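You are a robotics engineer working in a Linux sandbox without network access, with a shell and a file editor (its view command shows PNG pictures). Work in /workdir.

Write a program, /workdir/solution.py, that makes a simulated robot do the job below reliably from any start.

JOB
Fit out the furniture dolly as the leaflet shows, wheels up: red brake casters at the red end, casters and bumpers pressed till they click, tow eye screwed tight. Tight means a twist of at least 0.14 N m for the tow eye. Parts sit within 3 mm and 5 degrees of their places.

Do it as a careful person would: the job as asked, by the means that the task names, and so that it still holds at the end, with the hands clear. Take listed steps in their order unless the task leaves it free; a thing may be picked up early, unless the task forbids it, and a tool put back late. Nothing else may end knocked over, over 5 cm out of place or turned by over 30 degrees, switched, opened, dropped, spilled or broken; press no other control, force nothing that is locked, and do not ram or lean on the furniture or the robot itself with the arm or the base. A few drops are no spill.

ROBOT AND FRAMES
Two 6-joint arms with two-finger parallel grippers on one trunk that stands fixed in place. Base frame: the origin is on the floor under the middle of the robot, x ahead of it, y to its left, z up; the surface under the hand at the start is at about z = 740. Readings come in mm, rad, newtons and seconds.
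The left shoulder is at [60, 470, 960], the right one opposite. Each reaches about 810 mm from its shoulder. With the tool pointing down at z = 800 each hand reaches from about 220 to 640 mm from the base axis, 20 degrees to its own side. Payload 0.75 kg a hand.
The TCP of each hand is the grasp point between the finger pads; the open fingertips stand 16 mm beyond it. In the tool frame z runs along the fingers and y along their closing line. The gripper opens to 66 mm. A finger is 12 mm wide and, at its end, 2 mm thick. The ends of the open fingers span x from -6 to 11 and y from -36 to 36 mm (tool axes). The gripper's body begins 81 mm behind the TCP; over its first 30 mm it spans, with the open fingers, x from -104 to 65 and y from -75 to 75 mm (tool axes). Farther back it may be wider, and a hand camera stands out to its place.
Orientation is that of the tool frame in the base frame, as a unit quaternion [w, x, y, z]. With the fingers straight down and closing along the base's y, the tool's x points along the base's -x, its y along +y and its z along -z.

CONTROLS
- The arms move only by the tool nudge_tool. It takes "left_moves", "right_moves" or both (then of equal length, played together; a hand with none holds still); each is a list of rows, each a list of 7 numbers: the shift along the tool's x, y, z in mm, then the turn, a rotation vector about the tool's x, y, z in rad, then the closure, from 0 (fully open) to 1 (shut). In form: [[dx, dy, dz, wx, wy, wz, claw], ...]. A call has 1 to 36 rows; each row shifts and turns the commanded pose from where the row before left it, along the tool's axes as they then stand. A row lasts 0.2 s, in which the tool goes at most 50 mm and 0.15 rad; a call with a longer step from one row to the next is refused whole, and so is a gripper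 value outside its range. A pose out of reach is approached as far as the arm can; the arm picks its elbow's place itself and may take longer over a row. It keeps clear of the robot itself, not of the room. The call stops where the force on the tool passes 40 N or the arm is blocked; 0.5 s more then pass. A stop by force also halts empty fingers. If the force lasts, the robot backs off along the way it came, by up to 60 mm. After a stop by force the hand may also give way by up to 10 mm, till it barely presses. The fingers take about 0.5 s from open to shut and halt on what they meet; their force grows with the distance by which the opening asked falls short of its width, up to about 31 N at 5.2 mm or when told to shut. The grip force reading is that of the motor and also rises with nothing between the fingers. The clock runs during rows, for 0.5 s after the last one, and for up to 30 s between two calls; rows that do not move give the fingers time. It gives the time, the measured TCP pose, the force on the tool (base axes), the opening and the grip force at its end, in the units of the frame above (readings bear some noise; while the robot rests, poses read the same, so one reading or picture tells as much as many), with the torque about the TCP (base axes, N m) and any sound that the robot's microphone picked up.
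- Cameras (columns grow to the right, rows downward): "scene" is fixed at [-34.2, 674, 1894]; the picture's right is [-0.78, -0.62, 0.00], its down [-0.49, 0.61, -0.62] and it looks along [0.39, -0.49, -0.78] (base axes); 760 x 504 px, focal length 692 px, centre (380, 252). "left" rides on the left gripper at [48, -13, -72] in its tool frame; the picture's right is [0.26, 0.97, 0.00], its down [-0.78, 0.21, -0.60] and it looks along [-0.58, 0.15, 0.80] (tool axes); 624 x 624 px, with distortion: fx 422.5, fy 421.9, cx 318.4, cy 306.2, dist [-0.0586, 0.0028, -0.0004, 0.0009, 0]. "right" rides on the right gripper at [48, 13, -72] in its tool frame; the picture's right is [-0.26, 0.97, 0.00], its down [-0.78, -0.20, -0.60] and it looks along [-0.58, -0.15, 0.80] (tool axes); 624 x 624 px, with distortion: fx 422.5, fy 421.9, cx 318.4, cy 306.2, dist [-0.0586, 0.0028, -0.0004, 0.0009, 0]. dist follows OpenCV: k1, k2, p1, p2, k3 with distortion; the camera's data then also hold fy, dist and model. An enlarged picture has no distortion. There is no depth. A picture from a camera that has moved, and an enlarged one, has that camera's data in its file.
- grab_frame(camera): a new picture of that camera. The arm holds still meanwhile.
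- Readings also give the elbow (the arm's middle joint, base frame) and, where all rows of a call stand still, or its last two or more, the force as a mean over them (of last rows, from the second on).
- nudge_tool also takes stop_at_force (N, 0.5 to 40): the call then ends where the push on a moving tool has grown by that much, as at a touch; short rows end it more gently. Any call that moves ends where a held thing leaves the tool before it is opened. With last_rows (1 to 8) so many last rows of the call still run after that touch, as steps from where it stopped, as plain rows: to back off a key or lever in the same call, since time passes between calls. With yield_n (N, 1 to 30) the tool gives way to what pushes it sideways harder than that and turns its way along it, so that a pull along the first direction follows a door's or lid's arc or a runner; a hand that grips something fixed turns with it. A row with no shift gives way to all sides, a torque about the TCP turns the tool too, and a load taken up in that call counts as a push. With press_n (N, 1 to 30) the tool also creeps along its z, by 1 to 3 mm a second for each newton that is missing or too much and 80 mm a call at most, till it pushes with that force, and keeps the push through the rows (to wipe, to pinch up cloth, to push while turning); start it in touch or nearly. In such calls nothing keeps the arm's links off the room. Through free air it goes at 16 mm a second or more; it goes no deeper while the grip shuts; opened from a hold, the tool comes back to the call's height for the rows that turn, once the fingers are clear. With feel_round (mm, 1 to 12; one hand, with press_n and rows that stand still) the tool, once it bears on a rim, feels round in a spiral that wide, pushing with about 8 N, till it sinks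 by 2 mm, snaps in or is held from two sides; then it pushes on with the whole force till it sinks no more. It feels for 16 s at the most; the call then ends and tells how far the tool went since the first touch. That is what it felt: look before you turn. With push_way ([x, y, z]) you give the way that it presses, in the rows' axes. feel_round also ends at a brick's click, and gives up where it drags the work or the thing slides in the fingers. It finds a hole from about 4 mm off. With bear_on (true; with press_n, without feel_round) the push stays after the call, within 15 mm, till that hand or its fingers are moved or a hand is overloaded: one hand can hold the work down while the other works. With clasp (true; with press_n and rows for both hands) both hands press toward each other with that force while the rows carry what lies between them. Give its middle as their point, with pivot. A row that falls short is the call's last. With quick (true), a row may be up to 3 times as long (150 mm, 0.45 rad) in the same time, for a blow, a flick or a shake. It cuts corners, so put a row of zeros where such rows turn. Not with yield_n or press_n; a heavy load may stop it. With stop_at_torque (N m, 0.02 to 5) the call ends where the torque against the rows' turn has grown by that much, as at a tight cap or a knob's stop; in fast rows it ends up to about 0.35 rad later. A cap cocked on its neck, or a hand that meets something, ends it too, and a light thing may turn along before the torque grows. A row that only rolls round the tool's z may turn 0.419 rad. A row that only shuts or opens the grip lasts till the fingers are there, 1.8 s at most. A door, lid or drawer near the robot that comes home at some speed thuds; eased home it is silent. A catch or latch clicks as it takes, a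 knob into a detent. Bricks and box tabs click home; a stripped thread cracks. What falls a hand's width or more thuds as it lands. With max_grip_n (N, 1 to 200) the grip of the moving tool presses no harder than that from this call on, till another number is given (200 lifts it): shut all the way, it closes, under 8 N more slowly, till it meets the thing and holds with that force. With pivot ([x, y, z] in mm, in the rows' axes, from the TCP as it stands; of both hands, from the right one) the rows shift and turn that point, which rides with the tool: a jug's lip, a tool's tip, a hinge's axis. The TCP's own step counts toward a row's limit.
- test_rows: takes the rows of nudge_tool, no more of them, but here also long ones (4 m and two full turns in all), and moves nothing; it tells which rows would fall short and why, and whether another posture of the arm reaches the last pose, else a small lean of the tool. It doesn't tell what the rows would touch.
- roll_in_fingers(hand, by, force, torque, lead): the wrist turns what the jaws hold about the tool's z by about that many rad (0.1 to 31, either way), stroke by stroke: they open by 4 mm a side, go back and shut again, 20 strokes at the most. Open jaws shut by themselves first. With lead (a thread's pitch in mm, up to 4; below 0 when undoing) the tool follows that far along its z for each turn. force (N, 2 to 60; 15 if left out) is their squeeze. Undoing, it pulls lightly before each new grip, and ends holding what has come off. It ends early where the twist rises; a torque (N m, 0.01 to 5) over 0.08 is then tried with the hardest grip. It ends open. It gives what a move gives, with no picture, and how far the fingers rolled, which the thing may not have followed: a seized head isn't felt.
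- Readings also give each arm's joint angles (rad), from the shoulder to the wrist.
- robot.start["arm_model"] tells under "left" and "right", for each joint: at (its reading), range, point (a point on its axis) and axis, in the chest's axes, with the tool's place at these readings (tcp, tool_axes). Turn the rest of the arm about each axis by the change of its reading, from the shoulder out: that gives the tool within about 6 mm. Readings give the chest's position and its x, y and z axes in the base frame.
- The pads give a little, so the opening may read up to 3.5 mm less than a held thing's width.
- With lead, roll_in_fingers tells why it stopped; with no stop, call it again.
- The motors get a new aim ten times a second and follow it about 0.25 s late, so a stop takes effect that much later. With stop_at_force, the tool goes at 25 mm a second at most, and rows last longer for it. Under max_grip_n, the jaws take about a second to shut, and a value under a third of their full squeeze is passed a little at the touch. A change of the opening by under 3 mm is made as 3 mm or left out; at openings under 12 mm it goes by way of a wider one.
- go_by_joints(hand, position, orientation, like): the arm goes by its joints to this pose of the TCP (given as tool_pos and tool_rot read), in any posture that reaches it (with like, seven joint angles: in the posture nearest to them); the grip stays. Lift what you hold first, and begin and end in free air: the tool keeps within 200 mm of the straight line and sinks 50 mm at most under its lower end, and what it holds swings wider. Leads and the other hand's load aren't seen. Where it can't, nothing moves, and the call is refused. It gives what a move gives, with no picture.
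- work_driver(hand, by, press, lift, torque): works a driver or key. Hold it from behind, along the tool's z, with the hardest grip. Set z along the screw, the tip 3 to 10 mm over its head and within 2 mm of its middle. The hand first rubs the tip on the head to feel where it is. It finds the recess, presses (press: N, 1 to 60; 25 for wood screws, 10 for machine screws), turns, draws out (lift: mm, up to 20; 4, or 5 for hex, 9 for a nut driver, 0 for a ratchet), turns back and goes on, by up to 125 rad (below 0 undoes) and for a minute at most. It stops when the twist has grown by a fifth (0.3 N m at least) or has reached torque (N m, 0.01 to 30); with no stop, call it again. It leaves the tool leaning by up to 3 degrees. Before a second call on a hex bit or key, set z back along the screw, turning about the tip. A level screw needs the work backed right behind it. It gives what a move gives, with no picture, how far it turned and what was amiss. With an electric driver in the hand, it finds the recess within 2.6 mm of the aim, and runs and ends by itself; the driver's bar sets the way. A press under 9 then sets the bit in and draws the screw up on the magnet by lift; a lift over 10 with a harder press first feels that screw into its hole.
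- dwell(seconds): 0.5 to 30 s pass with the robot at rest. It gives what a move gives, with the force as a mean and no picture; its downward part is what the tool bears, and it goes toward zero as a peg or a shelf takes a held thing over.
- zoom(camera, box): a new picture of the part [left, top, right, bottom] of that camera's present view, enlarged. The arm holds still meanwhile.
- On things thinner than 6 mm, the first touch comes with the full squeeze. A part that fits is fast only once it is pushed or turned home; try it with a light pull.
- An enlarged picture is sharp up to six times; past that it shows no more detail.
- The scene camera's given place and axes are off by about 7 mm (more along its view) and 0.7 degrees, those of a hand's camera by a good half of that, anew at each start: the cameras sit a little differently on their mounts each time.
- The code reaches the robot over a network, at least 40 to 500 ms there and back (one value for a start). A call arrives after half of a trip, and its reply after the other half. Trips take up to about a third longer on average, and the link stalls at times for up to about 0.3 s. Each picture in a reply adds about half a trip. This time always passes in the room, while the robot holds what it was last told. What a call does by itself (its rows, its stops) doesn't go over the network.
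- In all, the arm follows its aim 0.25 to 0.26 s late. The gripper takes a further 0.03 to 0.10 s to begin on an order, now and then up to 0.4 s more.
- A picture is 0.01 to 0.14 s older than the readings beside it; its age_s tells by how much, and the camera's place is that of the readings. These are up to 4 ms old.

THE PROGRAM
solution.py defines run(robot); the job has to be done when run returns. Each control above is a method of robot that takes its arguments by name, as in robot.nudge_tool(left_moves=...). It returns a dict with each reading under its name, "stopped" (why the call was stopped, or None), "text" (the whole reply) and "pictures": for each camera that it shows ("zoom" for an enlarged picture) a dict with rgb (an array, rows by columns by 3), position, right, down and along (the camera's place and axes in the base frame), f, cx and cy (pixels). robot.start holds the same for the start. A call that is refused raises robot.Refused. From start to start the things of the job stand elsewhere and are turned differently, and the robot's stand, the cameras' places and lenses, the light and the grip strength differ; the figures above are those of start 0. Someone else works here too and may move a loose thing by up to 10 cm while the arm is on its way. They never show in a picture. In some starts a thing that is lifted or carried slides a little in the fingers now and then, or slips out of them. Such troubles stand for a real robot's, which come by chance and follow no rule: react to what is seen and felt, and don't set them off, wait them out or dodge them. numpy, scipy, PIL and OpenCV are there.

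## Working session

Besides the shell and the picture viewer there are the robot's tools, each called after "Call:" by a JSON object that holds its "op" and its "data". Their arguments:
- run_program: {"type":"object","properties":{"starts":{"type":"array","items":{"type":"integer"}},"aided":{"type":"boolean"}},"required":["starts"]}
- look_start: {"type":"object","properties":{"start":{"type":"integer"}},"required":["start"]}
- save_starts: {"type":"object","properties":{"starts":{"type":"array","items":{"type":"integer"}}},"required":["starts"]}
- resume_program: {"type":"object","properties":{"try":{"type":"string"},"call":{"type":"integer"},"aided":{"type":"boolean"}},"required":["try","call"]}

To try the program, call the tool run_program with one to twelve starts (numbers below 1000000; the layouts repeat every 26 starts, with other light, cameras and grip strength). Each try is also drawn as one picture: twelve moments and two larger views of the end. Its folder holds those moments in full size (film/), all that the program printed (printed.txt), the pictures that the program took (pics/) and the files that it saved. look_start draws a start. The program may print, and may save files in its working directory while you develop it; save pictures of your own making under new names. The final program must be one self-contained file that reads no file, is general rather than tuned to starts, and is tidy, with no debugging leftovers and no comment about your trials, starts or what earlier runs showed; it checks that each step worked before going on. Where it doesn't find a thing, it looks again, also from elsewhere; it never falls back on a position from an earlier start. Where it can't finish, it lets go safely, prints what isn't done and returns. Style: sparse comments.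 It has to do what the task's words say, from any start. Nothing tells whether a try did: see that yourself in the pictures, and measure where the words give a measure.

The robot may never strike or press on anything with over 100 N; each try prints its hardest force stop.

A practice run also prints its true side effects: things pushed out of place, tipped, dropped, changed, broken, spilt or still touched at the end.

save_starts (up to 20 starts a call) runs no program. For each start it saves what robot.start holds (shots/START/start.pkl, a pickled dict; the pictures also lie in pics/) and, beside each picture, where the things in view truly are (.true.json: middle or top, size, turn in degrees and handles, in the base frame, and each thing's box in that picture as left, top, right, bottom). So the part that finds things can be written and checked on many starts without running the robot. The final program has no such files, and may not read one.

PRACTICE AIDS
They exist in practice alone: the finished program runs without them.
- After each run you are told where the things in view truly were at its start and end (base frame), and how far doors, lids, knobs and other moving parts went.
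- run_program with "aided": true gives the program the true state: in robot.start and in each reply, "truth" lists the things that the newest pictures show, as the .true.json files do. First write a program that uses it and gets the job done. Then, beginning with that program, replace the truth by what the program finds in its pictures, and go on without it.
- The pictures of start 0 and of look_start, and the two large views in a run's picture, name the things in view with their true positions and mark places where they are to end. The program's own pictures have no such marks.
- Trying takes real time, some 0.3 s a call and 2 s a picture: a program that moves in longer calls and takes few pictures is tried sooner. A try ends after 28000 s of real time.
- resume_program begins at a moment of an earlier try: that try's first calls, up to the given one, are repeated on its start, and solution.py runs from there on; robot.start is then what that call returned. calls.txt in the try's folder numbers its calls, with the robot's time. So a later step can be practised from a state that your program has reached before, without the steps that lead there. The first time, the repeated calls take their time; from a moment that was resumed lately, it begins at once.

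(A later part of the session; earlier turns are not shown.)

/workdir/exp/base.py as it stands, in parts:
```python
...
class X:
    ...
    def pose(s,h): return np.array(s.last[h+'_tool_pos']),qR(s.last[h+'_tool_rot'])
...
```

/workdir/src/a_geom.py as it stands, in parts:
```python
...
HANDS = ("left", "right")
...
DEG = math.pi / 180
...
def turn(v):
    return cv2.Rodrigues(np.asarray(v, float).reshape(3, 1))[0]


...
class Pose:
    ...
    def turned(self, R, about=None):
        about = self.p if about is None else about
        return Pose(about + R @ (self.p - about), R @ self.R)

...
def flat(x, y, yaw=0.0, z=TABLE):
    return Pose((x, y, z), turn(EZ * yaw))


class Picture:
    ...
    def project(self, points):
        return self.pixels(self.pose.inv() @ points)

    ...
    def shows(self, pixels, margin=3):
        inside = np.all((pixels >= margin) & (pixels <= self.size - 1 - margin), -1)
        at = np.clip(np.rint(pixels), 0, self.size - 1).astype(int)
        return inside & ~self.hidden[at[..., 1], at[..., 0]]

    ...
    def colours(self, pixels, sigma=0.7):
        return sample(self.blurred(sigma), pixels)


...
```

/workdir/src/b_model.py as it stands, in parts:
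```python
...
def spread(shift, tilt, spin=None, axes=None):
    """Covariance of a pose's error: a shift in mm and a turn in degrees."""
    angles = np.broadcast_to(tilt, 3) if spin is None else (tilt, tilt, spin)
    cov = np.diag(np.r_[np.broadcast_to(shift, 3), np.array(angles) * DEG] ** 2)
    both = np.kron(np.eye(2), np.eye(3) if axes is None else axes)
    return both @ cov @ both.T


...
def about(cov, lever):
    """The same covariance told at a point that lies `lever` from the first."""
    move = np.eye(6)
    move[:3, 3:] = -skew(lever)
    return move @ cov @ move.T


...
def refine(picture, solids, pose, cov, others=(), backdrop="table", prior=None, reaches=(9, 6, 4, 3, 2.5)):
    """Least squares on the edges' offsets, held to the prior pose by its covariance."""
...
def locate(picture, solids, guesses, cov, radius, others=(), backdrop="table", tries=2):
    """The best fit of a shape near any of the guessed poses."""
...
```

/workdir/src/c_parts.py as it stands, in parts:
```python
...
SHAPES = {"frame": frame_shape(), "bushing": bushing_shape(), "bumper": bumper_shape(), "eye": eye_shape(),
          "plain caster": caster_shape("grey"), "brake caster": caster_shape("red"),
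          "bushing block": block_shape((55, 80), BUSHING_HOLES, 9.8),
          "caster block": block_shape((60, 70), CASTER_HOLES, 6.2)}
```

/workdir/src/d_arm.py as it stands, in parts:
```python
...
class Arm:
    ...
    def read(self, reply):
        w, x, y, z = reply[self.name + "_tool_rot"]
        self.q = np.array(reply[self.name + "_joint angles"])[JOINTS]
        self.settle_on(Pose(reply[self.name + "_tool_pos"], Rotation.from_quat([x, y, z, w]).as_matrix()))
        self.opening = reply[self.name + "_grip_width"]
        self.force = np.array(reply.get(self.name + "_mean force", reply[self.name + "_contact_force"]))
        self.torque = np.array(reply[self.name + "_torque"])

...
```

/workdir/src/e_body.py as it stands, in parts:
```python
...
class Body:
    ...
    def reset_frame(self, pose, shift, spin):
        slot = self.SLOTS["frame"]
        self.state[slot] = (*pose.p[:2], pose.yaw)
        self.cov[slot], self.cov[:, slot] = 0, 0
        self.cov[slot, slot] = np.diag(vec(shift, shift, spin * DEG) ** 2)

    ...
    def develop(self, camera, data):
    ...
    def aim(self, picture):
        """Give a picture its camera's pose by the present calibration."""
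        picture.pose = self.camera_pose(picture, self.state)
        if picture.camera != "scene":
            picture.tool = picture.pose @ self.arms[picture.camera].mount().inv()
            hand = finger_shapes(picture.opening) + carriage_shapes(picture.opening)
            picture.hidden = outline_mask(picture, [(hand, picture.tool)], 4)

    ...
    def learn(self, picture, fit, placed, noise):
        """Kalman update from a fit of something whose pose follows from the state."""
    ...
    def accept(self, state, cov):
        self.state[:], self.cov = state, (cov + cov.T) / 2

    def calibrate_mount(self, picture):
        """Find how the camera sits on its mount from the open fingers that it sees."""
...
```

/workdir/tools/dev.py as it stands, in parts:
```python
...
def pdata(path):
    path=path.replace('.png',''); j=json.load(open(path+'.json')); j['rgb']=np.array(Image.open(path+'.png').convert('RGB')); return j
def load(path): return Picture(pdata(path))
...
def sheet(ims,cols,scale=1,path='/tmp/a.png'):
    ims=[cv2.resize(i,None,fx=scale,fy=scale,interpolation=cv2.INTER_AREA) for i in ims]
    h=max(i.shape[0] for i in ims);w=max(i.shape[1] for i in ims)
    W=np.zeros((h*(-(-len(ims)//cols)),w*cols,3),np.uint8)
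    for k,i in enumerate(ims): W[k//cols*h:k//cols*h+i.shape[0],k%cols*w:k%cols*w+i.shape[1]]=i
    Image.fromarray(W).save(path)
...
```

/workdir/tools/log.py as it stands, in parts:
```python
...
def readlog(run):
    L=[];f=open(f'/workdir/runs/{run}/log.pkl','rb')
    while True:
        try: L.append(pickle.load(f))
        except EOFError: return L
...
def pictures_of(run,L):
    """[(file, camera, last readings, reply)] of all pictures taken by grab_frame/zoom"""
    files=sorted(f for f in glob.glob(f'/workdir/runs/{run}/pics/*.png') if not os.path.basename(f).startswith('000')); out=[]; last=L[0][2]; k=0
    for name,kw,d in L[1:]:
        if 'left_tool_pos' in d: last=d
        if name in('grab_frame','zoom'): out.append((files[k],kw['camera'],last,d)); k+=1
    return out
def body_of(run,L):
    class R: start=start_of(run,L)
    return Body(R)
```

```bash
cd /workdir; cat exp/spy.py; cat exp/e7.py; cat tools/dev.py tools/log.py tools/mont.py tools/mk.sh tools/lay.py; ls runs/012_start0 runs/012_start0/pics
```

```text
import pickle, time as _time
np.set_printoptions(precision=1, suppress=True, linewidth=220)
class Spy:
    def __init__(s, robot):
        s.robot, s.start, s.Refused, s.n, s.log = robot, robot.start, robot.Refused, 0, []
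        s.note('start', {}, robot.start)
    def note(s, name, kw, r):
        d = {k: v for k, v in r.items() if k != 'pictures'}
        d['pics'] = {k: {a: b for a, b in v.items() if a != 'rgb'} for k, v in r.get('pictures', {}).items()}
        with open('log.pkl', 'ab') as f: pickle.dump((name, kw, d), f)
        s.last = r
        if 'truth' in r: s.truth = r['truth']
    def __getattr__(s, name):
        def f(**kw):
            r = getattr(s.robot, name)(**kw); s.n += 1; s.note(name, kw, r)
            return r
        return f
def extra(r):
    return ' | '.join(l for l in r['text'].split('\n') if not l.startswith(('t:', 'left_', 'right_', 'chest', 'left joints', 'right joints')))
def thing(robot, name, near=None):
    T = [t for t in robot.start['truth'] if t['name'] == name]
    return min(T, key=lambda t: norm(np.subtract(t['centre'][:2], near))) if near is not None else T[0]
def see_frame(b, h, radius=60, learn=True, tag=''):
    p = b.photo(h); F = b.frame
    cov = about(spread(10, 4), F.p - p.pose.p)
    fit = locate(p, SHAPES['frame'], [F.turned(turn(p.pose.R[:, 2] * a * DEG), p.pose.p) for a in ((-3, 0, 3) if radius > 30 else (0,))], cov, radius, tries=3)
    fit = refine(p, SHAPES['frame'], fit.pose, cov, prior=F)
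    st, cv, su = b.learn(p, fit, lambda s: flat(*s[36:]), about(spread(0.5, 0.15), F.p - p.tool.p))
    g = gap(F @ fit.pose.inv() @ p.tool, p.tool)
    print(tag, h, 'frame fit %.2f %d surprise %.1f' % (fit.score, fit.count, su), 'tool err', g[:3], np.round(g[3:] / DEG, 2).tolist())
    if learn and fit.score > .4: b.accept(st, cv)
    return p, fit
def setup(robot, hands=HANDS):
    b = Body(robot); t = thing(robot, 'dolly frame')
    b.reset_frame(flat(*t['centre'][:2], t['yaw'] * DEG), 1, .5)
    for h in HANDS:
        f = b.calibrate_mount(b.develop(h, robot.start['pictures'][h])); print(h, 'mount', f.score, f.count, b.arms[h].errors[9:12])
    for h, s in zip(HANDS, (1, -1)): b.follow(b.arms[h], [Pose((330, 400 * s, 980), downward(0))])
    for h, s in zip(HANDS, (1, -1)):
        if h not in hands: continue
        a = b.arms[h]
        for p, yaw, t in [((380, 120, 930), -20, 0), ((500, 130, 900), -130, 0), ((370, 0, 900), 50, 12)]:
            P = Pose(np.multiply(p, (1, s, 1)), downward(yaw * s * DEG, t * DEG))
            r = b.follow(a, [a.solve(P)]); print('   miss', gap(a.tool, P)[:3], gap(a.tool, P)[3:] / DEG); see_frame(b, h)
        print(h, a.errors[:6] / DEG, a.errors[6:12], a.errors[12:] / DEG)
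        b.follow(a, [a.solve(Pose((330, 400 * s, 980), downward(0)))])
    return b
def tp(t):
    """pose of an upright thing from truth"""
    dz = {'caster bushing': 9, 'end bumper': -13, 'tow eye': -14.5, 'plain caster': -10, 'brake caster': -10, 'bushing block': -17, 'caster block': -17, 'dolly frame': -20}[t['name']]
    P = flat(*t['centre'][:2], t['yaw'] * DEG, t['centre'][2] + dz)
    return P @ Pose(({'brake caster': -12, 'plain caster': -2.5}.get(t['name'], 0), 0, 0))
def tell(robot, *names):
    print('   TRUTH', [(t['name'], t['centre'], t.get('yaw'), t.get('tilt')) for t in robot.truth if any(n in t['name'] for n in names)])
def d6(g): return '%s %s' % (g[:3], g[3:] / DEG)
def keep(p, items, name, others=()):
    img = np.clip(p.rgb, 0, 255).astype(np.uint8).copy()
    for solids, pose in items:
        for x, y in np.rint(Edges(p, solids, pose, others, 5.0).pixels).astype(int): img[max(y, 0):y + 2, max(x, 0):x + 2] = (0, 255, 0)
    cv2.imwrite(name + '.jpg', img[..., ::-1])
def fingers(p): return (finger_shapes(p.opening), p.tool)
def see(b, h, kind, guess, others=(), radius=40):
    p = b.photo(h); f = locate(p, SHAPES[kind], [guess], spread((6, 6, 1.5), .7, 8), radius, others)
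    keep(p, [(SHAPES[kind], f.pose)], 'v%03d' % b.robot.n, others)
    print('see', kind, '%.2f %d' % (f.score, f.count), d6(gap(f.pose, guess))); return f.pose
def see_held(b, h, kind, held, frame=False, p=None):
    p = p or b.photo(h); P = p.tool @ held
    cov = about(spread((2, .4, 2), (1, 4, 1.5), axes=p.tool.R), P.p - p.tool @ vec(3, 0, 10))
    f = locate(p, SHAPES[kind], [P], cov, 20, backdrop=None)
    new = p.tool.inv() @ f.pose; items = [(SHAPES[kind], f.pose)]
    print('held', kind, '%.2f %d' % (f.score, f.count), d6(gap(new, held)), 'opening', p.opening)
    if frame:
        F = b.frame; cov = about(spread(4, 1), F.p - p.pose.p)
        fit = locate(p, SHAPES['frame'], [F], cov, 20, items)
        st, cv, su = b.learn(p, fit, lambda s: flat(*s[36:]), about(spread(0.5, 0.15), F.p - p.tool.p))
        g = gap(F @ fit.pose.inv() @ p.tool, p.tool); print('  frame %.2f %d su %.1f' % (fit.score, fit.count, su), 'tool err', d6(g))
        items.append((SHAPES['frame'], fit.pose)); b.seen = F @ fit.pose.inv() @ f.pose
        if fit.score > .4: b.accept(st, cv)
    keep(p, items, 'v%03d' % b.robot.n)
    return new
def pick(b, h, kind, P, grasp, others=(), wide=0):
    a = b.arms[h]; T = P @ grasp
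    b.follow(a, [Pose(a.tool.p * (1, 1, 0) + EZ * max(a.tool.p[2], 900), a.tool.R), a.solve(Pose(T.p * (1, 1, 0) + EZ * 900, T.R)), T.moved(-T.R[:, 2] * 55)], 0)
    P2 = see(b, h, kind, P, others); P = Pose(P2.p, P.R) if kind == 'bushing' else P2; T = P @ grasp
    b.follow(a, [T.moved(-T.R[:, 2] * 20), T], wide); n = b.robot.n; b.trim(a, T, sideways=1.2); print('trim', b.robot.n - n, d6(gap(a.tool, T)))
    held = a.tool.inv() @ P; r = b.grip(a, 1); print('grip', a.opening, r[h + '_grip_force'], extra(r))
    held.p[1] = 0
    b.follow(a, [T.moved(EZ * 45)]); return see_held(b, h, kind, held)
def creep(b, a, held, goal, forces, step=3., floor=-2):
    up = goal.R[:, 2]; k = 0; last = None
    for it in range(40):
        part = a.tool @ held; height = (goal.inv() @ part.p)[2]
        if last is not None and last - height < .6: k += 1
        if k >= len(forces): break
        last = height
        want = goal.moved(up * max(height - (step if k == 0 else 1), floor)) @ held.inv()
        r = b.play(a, a.rows([a.solve(want, a.q, strict=False)], -up * forces[k], part.p) + a.still(3))
        print('   creep f', forces[k], d6(gap(a.tool @ held, goal)), 'F', a.force, a.opening, extra(r)[:200])
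        if r['stopped']: break
def put(b, h, kind, held, goal, tip, forces):
    a = b.arms[h]; T = goal @ held.inv()
    b.follow(a, [Pose(a.tool.p * (1, 1, 0) + EZ * 900, a.tool.R), a.solve(Pose(T.p * (1, 1, 0) + EZ * 900, T.R)), T.moved(EZ * (tip + 12))])
    F0 = b.frame; held = see_held(b, h, kind, held, True); goal = b.frame @ F0.inv() @ goal
    T = (goal @ held.inv()).moved(EZ * (tip + 3)); pt = held @ vec(0, 0, -tip)
    b.follow(a, [T]); n = b.robot.n; b.trim(a, T, pt); print('trim', b.robot.n - n, d6(gap(a.tool @ held, goal)))
    held = see_held(b, h, kind, held, True); print('  seen', d6(gap(b.seen, goal)))
    creep(b, a, held, goal, forces)
    held = see_held(b, h, kind, held, True); print('  seen', d6(gap(b.seen, goal)))
    b.play(a, a.rows([a.q]) + a.still(2)); r = b.grip(a, max(0, 1 - (a.opening + 16) / 66)); print('open', extra(r))
    b.follow(a, [a.tool.moved(-a.tool.R[:, 2] * 45)]); see(b, h, kind, goal, [(SHAPES['frame'], b.frame)], 15)
def grasp(z, yaw=0, tilt=0, x=0, depth=11):
    R = downward(yaw, tilt); return Pose(vec(x, 0, z) - R @ vec(3, 0, depth), R)
class _P(pickle.Pickler):
    def persistent_id(s, o):
        if isinstance(o, Spy): return 'robot'
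        if isinstance(o, type) and globals().get(o.__name__) is o and o.__module__.startswith(('<', '__main__')): return o.__name__
def save_state(o, name='state.pkl'):
    with open(name, 'wb') as f: _P(f).dump(o)
def load_state(name, robot):
    u = type('U', (pickle.Unpickler,), {'persistent_load': lambda s, k: robot if k == 'robot' else globals()[k]})
    return u(open(name, 'rb')).load()
def run(robot):
    robot = Spy(robot); b = Body(robot)
    t = thing(robot, 'dolly frame'); b.reset_frame(flat(*t['centre'][:2], t['yaw'] * DEG), 1, .5)
    for h in HANDS: b.calibrate_mount(b.develop(h, robot.start['pictures'][h]))
    rows = {}
    for h, s in zip(HANDS, (1, -1)):
        a = b.arms[h]; P = Pose((a.shoulder + turn(EZ * s * 40 * DEG) @ vec(230, 0, 40)), downward(s * 40 * DEG))
        rows[h + '_moves'] = a.rows(a.line(a.q, a.solve(P)))
    n = max(map(len, rows.values())) + 1
    b.call('nudge_tool', **{k: v + [[0.] * 7] * (n - len(v)) for k, v in rows.items()})
    for a in b.arms.values(): a.rested_freely()
    p = b.photo('scene')
    for y0, y1 in ((-480, -140), (-170, 170), (140, 480)):
        px = p.project(np.array(list(itertools.product((250, 730), (y0, y1), (740, 800)))))
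        lo, hi = np.maximum(px.min(0), 0), np.minimum(px.max(0), p.size)
        z = b.photo('scene', (*lo, *hi)); print(lo, hi, z.size, z.f)
    for h, s in zip(HANDS, (1, -1)):
        a = b.arms[h]; q0 = a.q.copy()
        for p, yaw, t in [((430, 380, 960), -10, 0), ((380, 120, 930), -20, 0), ((500, 130, 900), -130, 0), ((370, 0, 900), 50, 12), ((480, 230, 930), 100, 0)]:
            P = Pose(np.multiply(p, (1, s, 1)), downward(yaw * s * DEG, t * DEG))
            b.follow(a, [a.solve(P)])
            if p[1] < 200: see_frame(b, h)
            else: b.photo(h)
        print(h, a.errors[:6] / DEG, a.errors[6:12], a.errors[12:] / DEG)
        b.follow(a, [q0])
import glob,json,pickle,sys,time,os
from PIL import Image
for _f in sorted(glob.glob('/workdir/src/[a-z]_*.py')): exec(compile(open(_f).read(),_f,'exec'))
np.set_printoptions(precision=2,suppress=True,linewidth=220)
def pdata(path):
    path=path.replace('.png',''); j=json.load(open(path+'.json')); j['rgb']=np.array(Image.open(path+'.png').convert('RGB')); return j
def load(path): return Picture(pdata(path))
def draw(pic,items,scale=1,img=None,others=()):
    img=cv2.resize(np.clip(pic.rgb,0,255).astype(np.uint8),None,fx=scale,fy=scale,interpolation=cv2.INTER_CUBIC) if img is None else img
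    for it in items:
        solids,pose=it[:2]; col=it[2] if len(it)>2 else (0,255,0)
        e=Edges(pic,solids,pose,others,3.0)
        for p,l in zip(e.pixels,e.loose):
            x,y=np.rint((p+.5)*scale-.5).astype(int)
            img[max(y,0):y+2,max(x,0):x+2]=(0,200,255) if l else col
    return img
def sheet(ims,cols,scale=1,path='/tmp/a.png'):
    ims=[cv2.resize(i,None,fx=scale,fy=scale,interpolation=cv2.INTER_AREA) for i in ims]
    h=max(i.shape[0] for i in ims);w=max(i.shape[1] for i in ims)
    W=np.zeros((h*(-(-len(ims)//cols)),w*cols,3),np.uint8)
    for k,i in enumerate(ims): W[k//cols*h:k//cols*h+i.shape[0],k%cols*w:k%cols*w+i.shape[1]]=i
    Image.fromarray(W).save(path)
def qR(q): return Rotation.from_quat([q[1],q[2],q[3],q[0]]).as_matrix()
def truth(s):
    T={}
    for c in('scene','left','right'):
        for t in json.load(open(f'/workdir/shots/{s}/pics/000_{c}.true.json'))['things']: T[(t['name'],tuple(t['centre']))]=t
    return list(T.values())
def darkmask(p,k=21):
    p.hidden=cv2.dilate(cv2.morphologyEx(((p.rgb.max(2)<62)&(np.ptp(p.rgb,axis=2)<14)).astype(np.uint8),cv2.MORPH_OPEN,np.ones((k,k),np.uint8)),np.ones((9,9),np.uint8))>0
def merit(pic,solids,pose,others=(),backdrop='table'):
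    e=Edges(pic,solids,pose,others,1.5,backdrop)
    if not len(e.points): return 0,0
    v=np.clip(e.response(pic,e.pixels[:,None],1.0)[:,0],0,2)
    return float(v@e.weight),float(e.weight@pic.shows(e.pixels))
def tune(shape,g,views,steps,rounds=2,cov=None):
    # views: list of [pic,pose,others]
    for r in range(rounds):
        for k,st in steps.items():
            vals=g[k]+st*np.arange(-4,5); sc=[]
            for v in vals:
                S=shape({**g,k:v}); m=np.array([merit(p,S,P,o) for p,P,o in views]).sum(0); sc.append(m[0]-0.5*m[1])
            sc=ndimage.gaussian_filter1d(np.array(sc),0.8,mode='nearest'); i=sc.argmax(); d=0
            if 0<i<8: d=.5*(sc[i+1]-sc[i-1])/(2*sc[i]-sc[i-1]-sc[i+1])
            g[k]=round(float(vals[i]+d*st),2)
        S=shape(g)
        for v in views: v[1]=refine(v[0],S,v[1],spread(10,4) if cov is None else cov,v[2],reaches=(4,3,2.5)).pose
        print(g,flush=True)
    return g
exec(open('/workdir/tools/dev.py').read())
def readlog(run):
    L=[];f=open(f'/workdir/runs/{run}/log.pkl','rb')
    while True:
        try: L.append(pickle.load(f))
        except EOFError: return L
def start_of(run,L):
    s=dict(L[0][2]); s['pictures']={c:pdata(f'/workdir/runs/{run}/pics/000_{c}') for c in ('scene','left','right')}; return s
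def pictures_of(run,L):
    """[(file, camera, last readings, reply)] of all pictures taken by grab_frame/zoom"""
    files=sorted(f for f in glob.glob(f'/workdir/runs/{run}/pics/*.png') if not os.path.basename(f).startswith('000')); out=[]; last=L[0][2]; k=0
    for name,kw,d in L[1:]:
        if 'left_tool_pos' in d: last=d
        if name in('grab_frame','zoom'): out.append((files[k],kw['camera'],last,d)); k+=1
    return out
def body_of(run,L):
    class R: start=start_of(run,L)
    return Body(R)
import sys
from PIL import Image, ImageDraw
# mont.py cols scale files...
cols=int(sys.argv[1]); sc=float(sys.argv[2]); ims=[Image.open(f).convert('RGB') for f in sys.argv[3:]]
ims=[i.resize((int(i.width*sc),int(i.height*sc)),Image.LANCZOS) for i in ims]
w=max(i.width for i in ims);h=max(i.height for i in ims)
W=Image.new('RGB',(w*cols,h*((len(ims)+cols-1)//cols)))
for k,i in enumerate(ims):
    ImageDraw.Draw(i).text((3,3),sys.argv[3+k].split('/')[-1],fill=(0,255,255)); W.paste(i,(k%cols*w,k//cols*h))
W.save('/tmp/a.png')
#!/bin/bash
cd /workdir; cat src/[a-x]_*.py exp/spy.py "$@" > solution.py; python3 -m py_compile solution.py
import json,sys,glob
for s in sys.argv[1:]:
    T={}
    for c in('scene','left','right'):
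        for t in json.load(open(f'shots/{s}/pics/000_{c}.true.json'))['things']:
            T[(t['name'],tuple(t.get('centre',t.get('top',[]))))]=t
    print('== start',s)
    print('; '.join(f"{t['name']} {[int(x) for x in t['centre']]} y{t.get('yaw',0):.0f}"+(f" TILT{t['tilt']}" if t.get('tilt') else '') for t in T.values() if 'wheel' not in t['name']))
runs/012_start0:
calls.txt
film
film.png
log.pkl
pics
printed.txt
solution.py

runs/012_start0/pics:
000_left.json
000_left.png
000_right.json
000_right.png
000_scene.json
000_scene.png
003_scene.json
003_scene.png
004_zoom.json
004_zoom.png
005_zoom.json
005_zoom.png
006_zoom.json
006_zoom.png
009_left.json
009_left.png
011_left.json
011_left.png
014_left.json
014_left.png
017_left.json
017_left.png
019_left.json
019_left.png
023_right.json
023_right.png
026_right.json
026_right.png
029_right.json
029_right.png
032_right.json
032_right.png
034_right.json
034_right.png
```

```bash
cd /workdir; cat exp/e4.py exp/e5.py exp/e2.py; python3 tools/lay.py 0 1 2 3 4 5 6 7 8 9 10 11 12
```

```text
def roll(b, a, angle, force=None, **kw):
    q = a.q.copy(); q[5] += angle * a.signs[5]
    return b.play(a, a.rows([a.q + (q - a.q) * s for s in np.linspace(0, 1, 1 + math.ceil(abs(angle) / .14))[1:]], force) + a.still(2), **kw)
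def run(robot):
    robot = Spy(robot)
    b = setup(robot, ['left']); a = b.arms['left']
    P = tp(thing(robot, 'tow eye')); blk = tp(thing(robot, 'bushing block')); print(P.p, a.signs, a.limits)
    g = min((grasp(21.2, y, 0, 0, 9) @ Pose((2.5, 0, 0)) for y in (math.pi / 2, -math.pi / 2)), key=lambda g: abs(a.solve(P @ g)[5]))
    held = pick(b, 'left', 'eye', P, g, [(SHAPES['bushing block'], blk)], .1); tell(robot, 'eye'); print('held', held @ vec(0, 0, 21.2), rotvec(held.R @ g.R) / DEG)
    goal = Pose(b.frame @ INSERT)
    for yaw in range(0, 360, 10):
        G = goal @ Pose(R=turn(EZ * yaw * DEG)); q = a.solve(G @ held.inv())
        if q is not None and -2.9 < q[5] * a.signs[5] < -2.6: break
    goal = G; T = goal @ held.inv(); print('yaw', yaw, q)
    b.follow(a, [a.tool.moved(EZ * 40), a.solve(T.moved(EZ * 90)), T.moved(EZ * 25)])
    F0 = b.frame; held = see_held(b, 'left', 'eye', held, True); goal = b.frame @ F0.inv() @ goal
    T = (goal @ held.inv()).moved(EZ * 14); pt = held @ vec(0, 0, -11)
    b.follow(a, [T]); n = b.robot.n; b.trim(a, T, pt, .5, tries=6); print('trim', b.robot.n - n, d6(gap(a.tool @ held, goal)))
    see_held(b, 'left', 'eye', held, True); print('  seen', d6(gap(b.seen, goal))); tell(robot, 'eye', 'frame')
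    creep(b, a, held, goal, [0, 2], 2.); see_held(b, 'left', 'eye', held, True); print('  seen', d6(gap(b.seen, goal))); tell(robot, 'eye')
    print('CALL', robot.n); save_state((b, held, goal))
    def say(tag, r): print(tag, 'pos', (a.tool @ held).p - goal.p, 'q5 %.2f' % a.q[5], 'F', a.force, 'T', a.torque.round(2).tolist(), a.opening, extra(r)[:150])
    for k in range(5): say('first', roll(b, a, 1.1, -EZ * 3))
    see_held(b, 'left', 'eye', held, True); print('  seen', d6(gap(b.seen, goal))); tell(robot, 'eye')
    for k in range(20):
        b.play(a, a.rows([a.q]) + a.still(1)); b.grip(a, .1); roll(b, a, -math.pi); b.photo('left'); tell(robot, 'eye'); r = b.grip(a, 1); say('regrip', r)
        if a.opening < 30: break
        r = roll(b, a, math.pi, -EZ * 2, stop_at_torque=.2); say('stroke', r)
        if r['stopped']: break
    for k in range(3):
        r = roll(b, a, .02); say('more', r)
    b.grip(a, .1); b.follow(a, [a.tool.moved(EZ * 50)]); b.photo('left'); tell(robot, 'eye', 'frame')
def roll(b, a, angle, force=None, step=.14, **kw):
    q = a.q.copy(); q[5] += angle * a.signs[5]
    return b.play(a, a.rows([a.q + (q - a.q) * s for s in np.linspace(0, 1, 1 + math.ceil(abs(angle) / step))[1:]], force) + a.still(2), **kw)
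def run(robot):
    robot = Spy(robot)
    b, held, goal = load_state('/workdir/runs/009_start12/state.pkl', robot); a = b.arms['left']
    for h, arm in b.arms.items(): arm.errors = b.state[b.SLOTS[h]]
    def say(tag, r): print(tag, 'pos', a.tool.p - goal.p, 'q5 %.3f' % a.q[5], 'F', a.force, 'T', a.torque.round(2).tolist(), a.opening, extra(r)[:150])
    for k in range(10):
        say('first', roll(b, a, .55, -EZ * 3)); b.photo('left', (200, 100, 450, 350)); tell(robot, 'eye')
    b.play(a, a.rows([a.q]) + a.still(1)); b.grip(a, .1); b.photo('left'); tell(robot, 'eye')
    roll(b, a, -math.pi * 1.5); T = Pose(goal.p + EZ * 43, downward(a.tool.yaw + math.pi)); b.trim(a, T)
    for k in range(20):
        r = b.grip(a, 1); say('regrip', r)
        r = roll(b, a, math.pi, stop_at_torque=.1); say('stroke', r)
        if r['stopped']: break
        b.grip(a, .2); roll(b, a, -math.pi); b.photo('left'); tell(robot, 'eye')
        T = T.moved(-EZ * 1); b.trim(a, Pose(T.p, downward(a.tool.yaw + math.pi)), sideways=1.5)
    print('CALL', robot.n); save_state((b, held, goal))
    for k in range(14):
        r = roll(b, a, .03); say('more', r)
    b.grip(a, .1); b.follow(a, [a.tool.moved(EZ * 50)]); b.photo('left'); tell(robot, 'eye', 'frame')
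def run(robot):
    robot = Spy(robot); b = setup(robot); a = b.arms['left']; F = b.frame
    P = tp(thing(robot, 'end bumper', (309, 214)))
    held = pick(b, 'left', 'bumper', P, grasp(15, 90 * DEG)); tell(robot, 'bumper')
    put(b, 'left', 'bumper', held, b.frame @ Pose((-PIN_X, 0, BAR_TOP)), PIN_HEIGHT, [0, 3, 6, 10, 15, 20, 25, 29]); tell(robot, 'bumper', 'frame')
    P = tp(thing(robot, 'caster bushing', (331, 312))); P = Pose(P.p)
    held = pick(b, 'left', 'bushing', P, grasp(6)); tell(robot, 'bushing')
    put(b, 'left', 'bushing', held, Pose(b.frame @ vec(-125, -82.5, 40)), SHANK, [0, 3, 6, 10, 15, 20]); tell(robot, 'bushing', 'frame')
    P = tp(thing(robot, 'caster bushing', (304, 23))); P = Pose(P.p)
    held = pick(b, 'left', 'bushing', P, grasp(6, -60 * DEG, 35 * DEG)); tell(robot, 'bushing')
    put(b, 'left', 'bushing', held, Pose(b.frame @ vec(125, -82.5, 40)), SHANK, [0, 3, 6, 10, 15, 20]); tell(robot, 'bushing', 'frame')
    b.follow(a, [a.tool.moved(EZ * 60), a.solve(Pose((330, 400, 980), downward(0)))])
    P = tp(thing(robot, 'brake caster', (546, -196))); blk = tp(dict(name='caster block', centre=[496, -234, 757], yaw=-86))
    held = pick(b, 'right', 'brake caster', P, grasp(18, 0, 0, 0), [(SHAPES['caster block'], blk)], .3); tell(robot, 'caster')
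    put(b, 'right', 'brake caster', held, b.frame @ Pose((125, -82.5, 50), turn(EZ * 90 * DEG)), STEM, [0, 3, 6, 10, 15, 20, 25, 29]); tell(robot, 'caster', 'frame')
== start 0
dolly frame [535, 15, 760] y-1; caster bushing [692, 365, 759] y-130; caster bushing [398, 342, 759] y-112; caster bushing [391, 172, 759] y13; caster bushing [540, 183, 759] y-171; plain caster [455, -199, 784] y19; plain caster [512, -322, 756] y61 TILT93; brake caster [540, -170, 784] y19; brake caster [562, -236, 784] y19; end bumper [359, 268, 753] y-73; end bumper [348, -181, 753] y22; tow eye [579, 283, 789] y-88; bushing block [524, 282, 757] y-88; caster block [502, -220, 757] y-71
== start 1
dolly frame [481, 1, 760] y10; caster bushing [616, 180, 759] y-80; caster bushing [701, 321, 759] y19; caster bushing [358, 324, 759] y-5; caster bushing [366, 223, 759] y41; plain caster [487, -229, 784] y-17; plain caster [466, -296, 784] y-17; brake caster [572, -256, 784] y-17; brake caster [551, -323, 784] y-17; end bumper [304, 235, 753] y-4; end bumper [385, -223, 753] y170; tow eye [541, 286, 789] y-90; bushing block [486, 287, 757] y-90
== start 2
dolly frame [422, 86, 760] y-177; caster bushing [437, 366, 759] y-158; caster bushing [648, 304, 759] y-112; caster bushing [649, 238, 759] y66; caster bushing [384, -74, 759] y34; plain caster [414, -226, 784] y6; plain caster [421, -296, 784] y6; brake caster [525, -120, 754] y28 TILT91; brake caster [546, -297, 755] y109 TILT91; end bumper [351, 333, 753] y40; end bumper [353, -138, 753] y-93; tow eye [545, 284, 789] y-90; caster block [455, -257, 757] y-84
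== start 3
dolly frame [550, 127, 760] y-83; caster bushing [330, 296, 759] y49; caster bushing [333, 104, 759] y-39; caster bushing [627, 439, 764] y91 TILT5; caster bushing [410, 350, 759] y-2; plain caster [504, -146, 784] y-3; plain caster [500, -216, 784] y-3; brake caster [593, -151, 784] y-3; brake caster [590, -221, 784] y-3; end bumper [377, 440, 753] y-83; end bumper [367, -113, 753] y-95; tow eye [599, 375, 789] y-95; bushing block [545, 380, 757] y-95
== start 4
dolly frame [555, 27, 760] y86; caster bushing [360, 291, 759] y-104; caster bushing [367, 212, 759] y-158; caster bushing [308, 231, 759] y60; caster bushing [548, 368, 751] y0 TILT79; plain caster [536, -241, 784] y27; plain caster [568, -303, 784] y27; brake caster [616, -200, 784] y27; brake caster [648, -263, 784] y27; end bumper [377, 111, 753] y25; end bumper [361, -153, 753] y-92; tow eye [550, 279, 789] y-95; top hub [330, -710, 756] y90; bushing block [496, 284, 757] y-95; tension knob [330, -620, 752] y90; new brake [440, -710, 756] y90
== start 5
dolly frame [510, -75, 760] y-90; caster bushing [619, 266, 759] y-1; caster bushing [669, -92, 759] y-169; caster bushing [423, 204, 759] y22; caster bushing [408, 145, 759] y-1; plain caster [572, -292, 784] y-13; plain caster [507, -371, 756] y-12 TILT93; brake caster [660, -312, 784] y-13; brake caster [618, -404, 779] y88 TILT3; end bumper [348, -11, 753] y-2; end bumper [418, -335, 753] y-165; tow eye [636, 162, 789] y-97; bushing block [581, 169, 757] y-97
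== start 6
dolly frame [505, 60, 760] y-1; caster bushing [365, 240, 759] y111; caster bushing [574, 256, 759] y93; caster bushing [391, 391, 759] y154; caster bushing [483, 319, 764] y83 TILT6; plain caster [462, -142, 784] y23; plain caster [489, -207, 784] y23; brake caster [545, -108, 784] y23; brake caster [572, -172, 784] y23; end bumper [449, 235, 753] y10; end bumper [374, -162, 753] y-26; tow eye [595, 384, 789] y-90; bushing block [540, 385, 757] y-90
== start 7
dolly frame [530, 39, 760] y179; caster bushing [293, 388, 759] y-110; caster bushing [431, 225, 759] y-10; caster bushing [537, 228, 759] y63; caster bushing [296, 177, 759] y-143; plain caster [451, -139, 784] y4; plain caster [466, -240, 784] y41 TILT4; brake caster [644, -162, 754] y-41 TILT91; brake caster [544, -254, 755] y71 TILT92; end bumper [338, 267, 753] y-27; end bumper [367, -255, 753] y174; tow eye [558, 317, 789] y-92; bushing block [503, 319, 757] y-92; caster block [491, -171, 757] y-86
== start 8
dolly frame [456, 91, 760] y-91; caster bushing [679, 243, 759] y44; caster bushing [637, 173, 759] y-37; caster bushing [424, 422, 759] y133; plain caster [575, -135, 784] y-19; plain caster [552, -201, 784] y-19; brake caster [659, -164, 784] y-19; brake caster [636, -230, 784] y-19; end bumper [338, 318, 753] y60; tow eye [554, 329, 789] y-92; top hub [330, -660, 756] y90; new brake [440, -660, 756] y90; tension knob [330, -570, 752] y90; narrow film roll [540, -660, 790] y90; bushing block [499, 331, 757] y-92; film dispenser stand [455, -525, 817] y-90
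== start 9
dolly frame [542, 29, 760] y-11; caster bushing [681, 403, 759] y39; caster bushing [500, 246, 759] y62; caster bushing [679, 236, 759] y-13; caster bushing [366, 380, 759] y-26; plain caster [441, -190, 784] y4; plain caster [446, -260, 784] y4; brake caster [531, -184, 784] y4; brake caster [535, -254, 784] y4; end bumper [353, 296, 753] y124; end bumper [356, -174, 753] y1; tow eye [602, 331, 789] y-88; caster block [481, -223, 757] y-86
== start 10
dolly frame [534, -16, 760] y96; caster bushing [387, 260, 759] y99; caster bushing [330, 246, 759] y154; caster bushing [368, 67, 759] y-98; caster bushing [278, 231, 759] y0; plain caster [487, -244, 784] y5; plain caster [488, -378, 756] y-107 TILT93; brake caster [576, -236, 784] y5; brake caster [582, -306, 784] y5; end bumper [331, 159, 753] y180; end bumper [329, -251, 753] y-21; tow eye [586, 239, 789] y-99; caster block [527, -276, 757] y-85; bushing block [532, 249, 757] y-99
== start 11
dolly frame [440, 101, 760] y-89; caster bushing [587, 273, 759] y166; caster bushing [360, 329, 759] y-71; caster bushing [448, 302, 759] y104; caster bushing [528, 304, 759] y-39; plain caster [443, -105, 784] y0; plain caster [348, -207, 756] y92 TILT93; brake caster [532, -105, 784] y0; brake caster [623, -245, 754] y-41 TILT91; end bumper [351, 419, 753] y17; end bumper [312, -144, 753] y-98; tow eye [541, 408, 789] y-89; caster block [480, -140, 757] y-90
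== start 12
dolly frame [458, 9, 760] y-89; caster bushing [617, 281, 759] y86; caster bushing [304, 23, 759] y29; caster bushing [621, 172, 759] y42; caster bushing [331, 312, 759] y151; plain caster [456, -202, 784] y4; plain caster [371, -307, 756] y25 TILT93; brake caster [546, -196, 784] y4; brake caster [531, -322, 754] y82 TILT91; end bumper [309, 214, 753] y-92; end bumper [301, -229, 753] y-11; tow eye [526, 272, 789] y-80; bushing block [472, 263, 757] y-80
```

```bash
cd /workdir; python3 tools/mont.py 3 0.66 $(for s in 0 2 4 5 7 8 10 11 3; do echo runs/012_start$s/pics/003_scene.png; done); cp /tmp/a.png /tmp/b.png; python3 tools/mont.py 3 0.66 runs/012_start{0,5,7}/pics/00{4,5,6}_zoom.png
```

```text
(no output)
```

View /tmp/b.png

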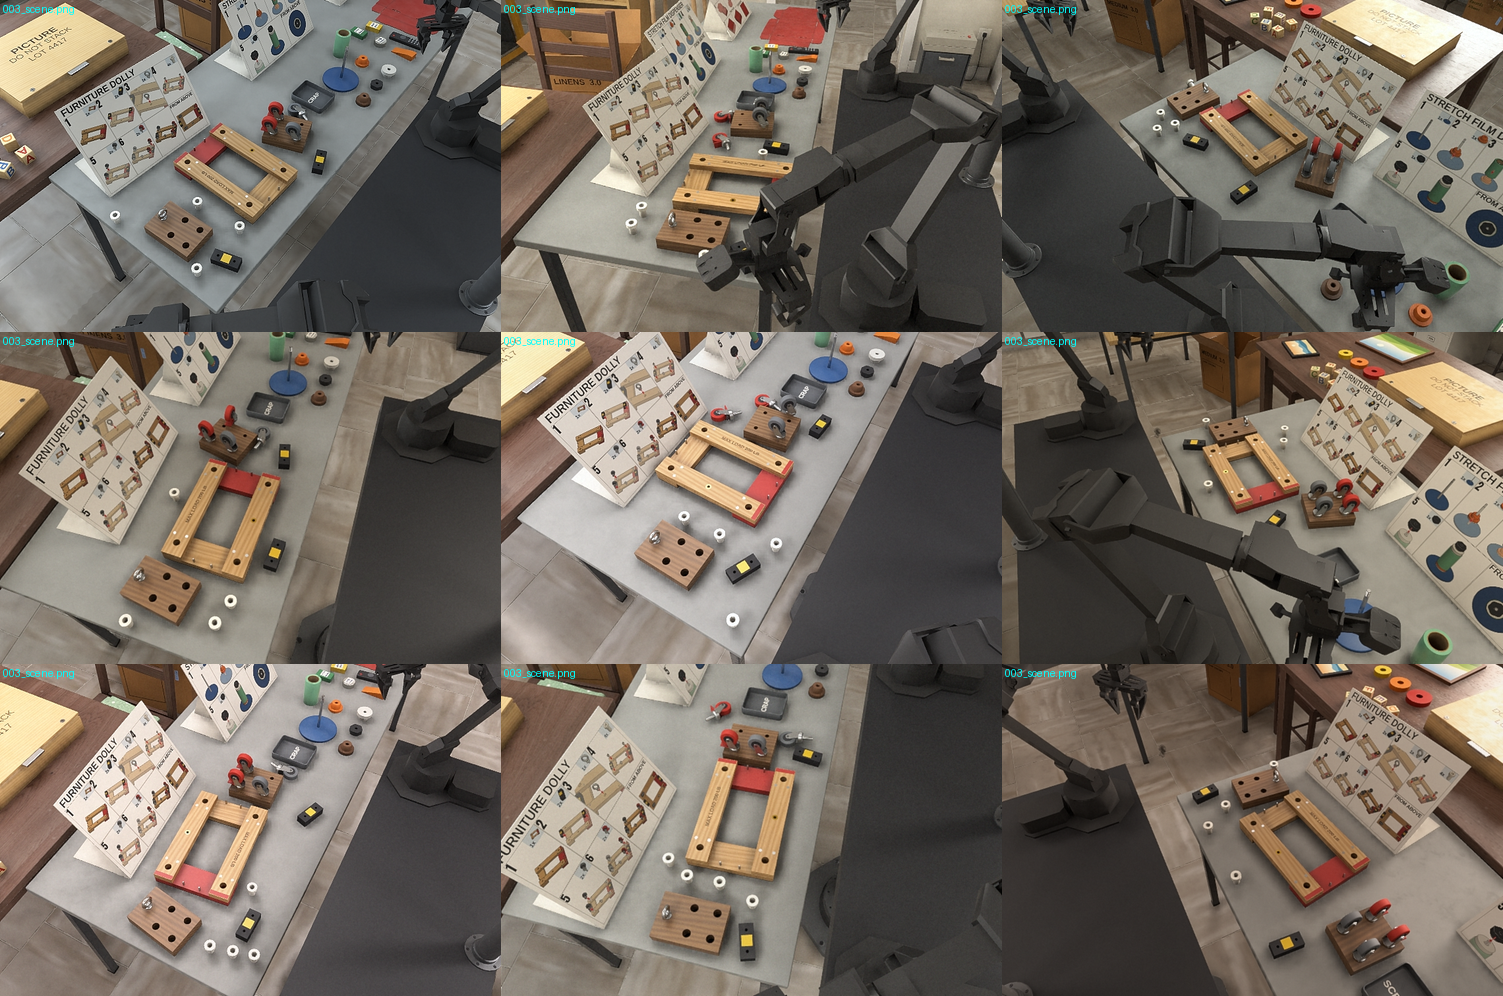

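View /tmp/a.png

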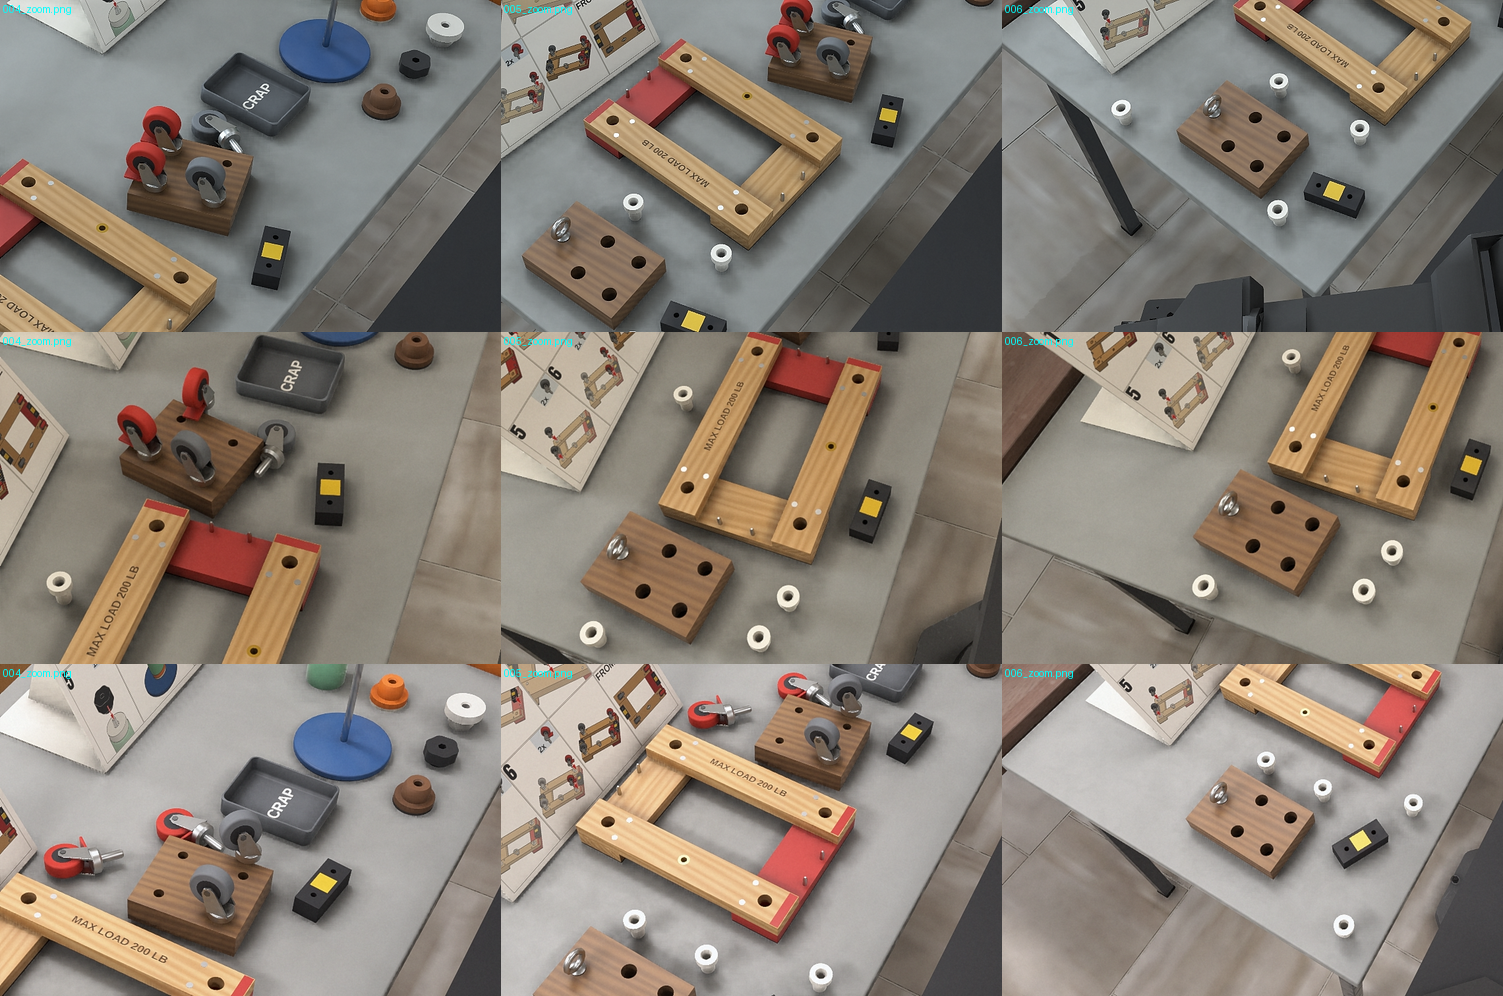

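```bash
cd /workdir; cat > tools/survey.py <<'EOF'
exec(open('/workdir/tools/log.py').read())
def survey(s):
    """calibrated body, pictures and truth of run 012"""
    run=f'012_start{s}'; L=readlog(run); b=body_of(run,L); T=L[0][2]['truth']
    allT={}
    for _,_,d in L:
        for t in d.get('truth',[]): allT[(t['name'],tuple(np.round(np.array(t['centre'])/10)))]=t
    T=[t for t in allT.values() if 'wheel' not in t['name']]
    cache=f'/tmp/survey{s}.pkl'
    pics=[]
    for f,c,last,d in pictures_of(run,L):
        for a in b.arms.values(): a.read(last)
        pics.append(b.develop(c,pdata(f)))
    if os.path.exists(cache): b.state[:],b.cov=pickle.load(open(cache,'rb'))
    else:
        b2=body_of(run,L); t=[t for t in T if t['name']=='dolly frame'][0]; b.reset_frame(flat(*t['centre'][:2],t['yaw']*DEG),.5,.2)
        for h in HANDS: b.arms[h].read(L[0][2]); b.calibrate_mount(b.develop(h,b.robot.start['pictures'][h]))
        for p in [pics[i] for i in (2,5,6,7,10,11,12)]:
            b.aim(p); F=b.frame; cov=about(spread(10,4),F.p-p.pose.p)
            fit=locate(p,SHAPES['frame'],[F.turned(turn(p.pose.R[:,2]*a*DEG),p.pose.p) for a in(-3,0,3)],cov,60,tries=3)
            fit=refine(p,SHAPES['frame'],fit.pose,cov,prior=F)
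            st,cv,su=b.learn(p,fit,lambda s:flat(*s[36:]),spread(.5,.15))
            if fit.score>.4: b.accept(st,cv)
        pickle.dump((b.state.copy(),b.cov),open(cache,'wb'))
    for p in pics: b.aim(p)
    return b,pics,T
EOF
cat > /tmp/t.py <<'EOF'
exec(open('/workdir/tools/survey.py').read())
ims=[]
for s in range(12):
    b,pics,T=survey(s); p=pics[0]
    X,Y=np.meshgrid(np.arange(900,100,-2.5),np.arange(600,-600,-2.5),indexing='ij')
    px=p.project(np.stack([X,Y,0*X+740],-1)); im=p.colours(px)*p.shows(px)[...,None]
    im[::40,::4]=(0,255,255); im[::4,::40]=(0,255,255)
    ims.append(np.clip(im,0,255).astype(np.uint8)); print(s,b.state[30:33],b.state[33:36]/DEG,p.pose.p)
sheet(ims,3)
EOF
python3 /tmp/t.py
```

```text
0 [ 2.83  6.01 -2.54] [-0.2   0.47  0.19] [ -40.34  677.14 1892.25]
1 [-0.67 -0.95  8.27] [ 0.88  0.47 -0.41] [ 122.65 -750.85 1914.95]
2 [4.65 1.31 6.55] [ 0.04  0.5  -0.08] [ 177.34 1053.96 1589.2 ]
3 [-1.49  6.65  8.44] [-0.28 -0.7   0.28] [ 158.76 -367.05 1617.55]
4 [ 3.93  1.6  -6.18] [ 0.62  0.38 -0.22] [ -88.75 -678.17 1690.63]
5 [2.12 2.92 1.43] [ 0.27 -0.63  0.37] [ 259.36  396.25 1635.9 ]
6 [  2.22   1.26 -11.92] [ 0.01 -0.24 -0.53] [  -6.43  990.66 2257.55]
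7 [-2.75  0.31  1.79] [0.11 0.13 0.28] [ 155.54  550.66 1604.42]
8 [ -1.4    2.45 -11.74] [ 0.54 -0.13 -0.03] [  48.55 -818.24 1587.98]
9 [ -0.69   2.44 -19.58] [ 0.15 -0.14  0.34] [ 319.56 -582.93 1545.88]
10 [-1.23  3.36  8.78] [0.15 0.45 0.43] [ 108.96  593.11 1870.29]
11 [-0.28  5.56  8.36] [0.07 0.34 0.56] [ 286.79  644.36 1676.08]
```

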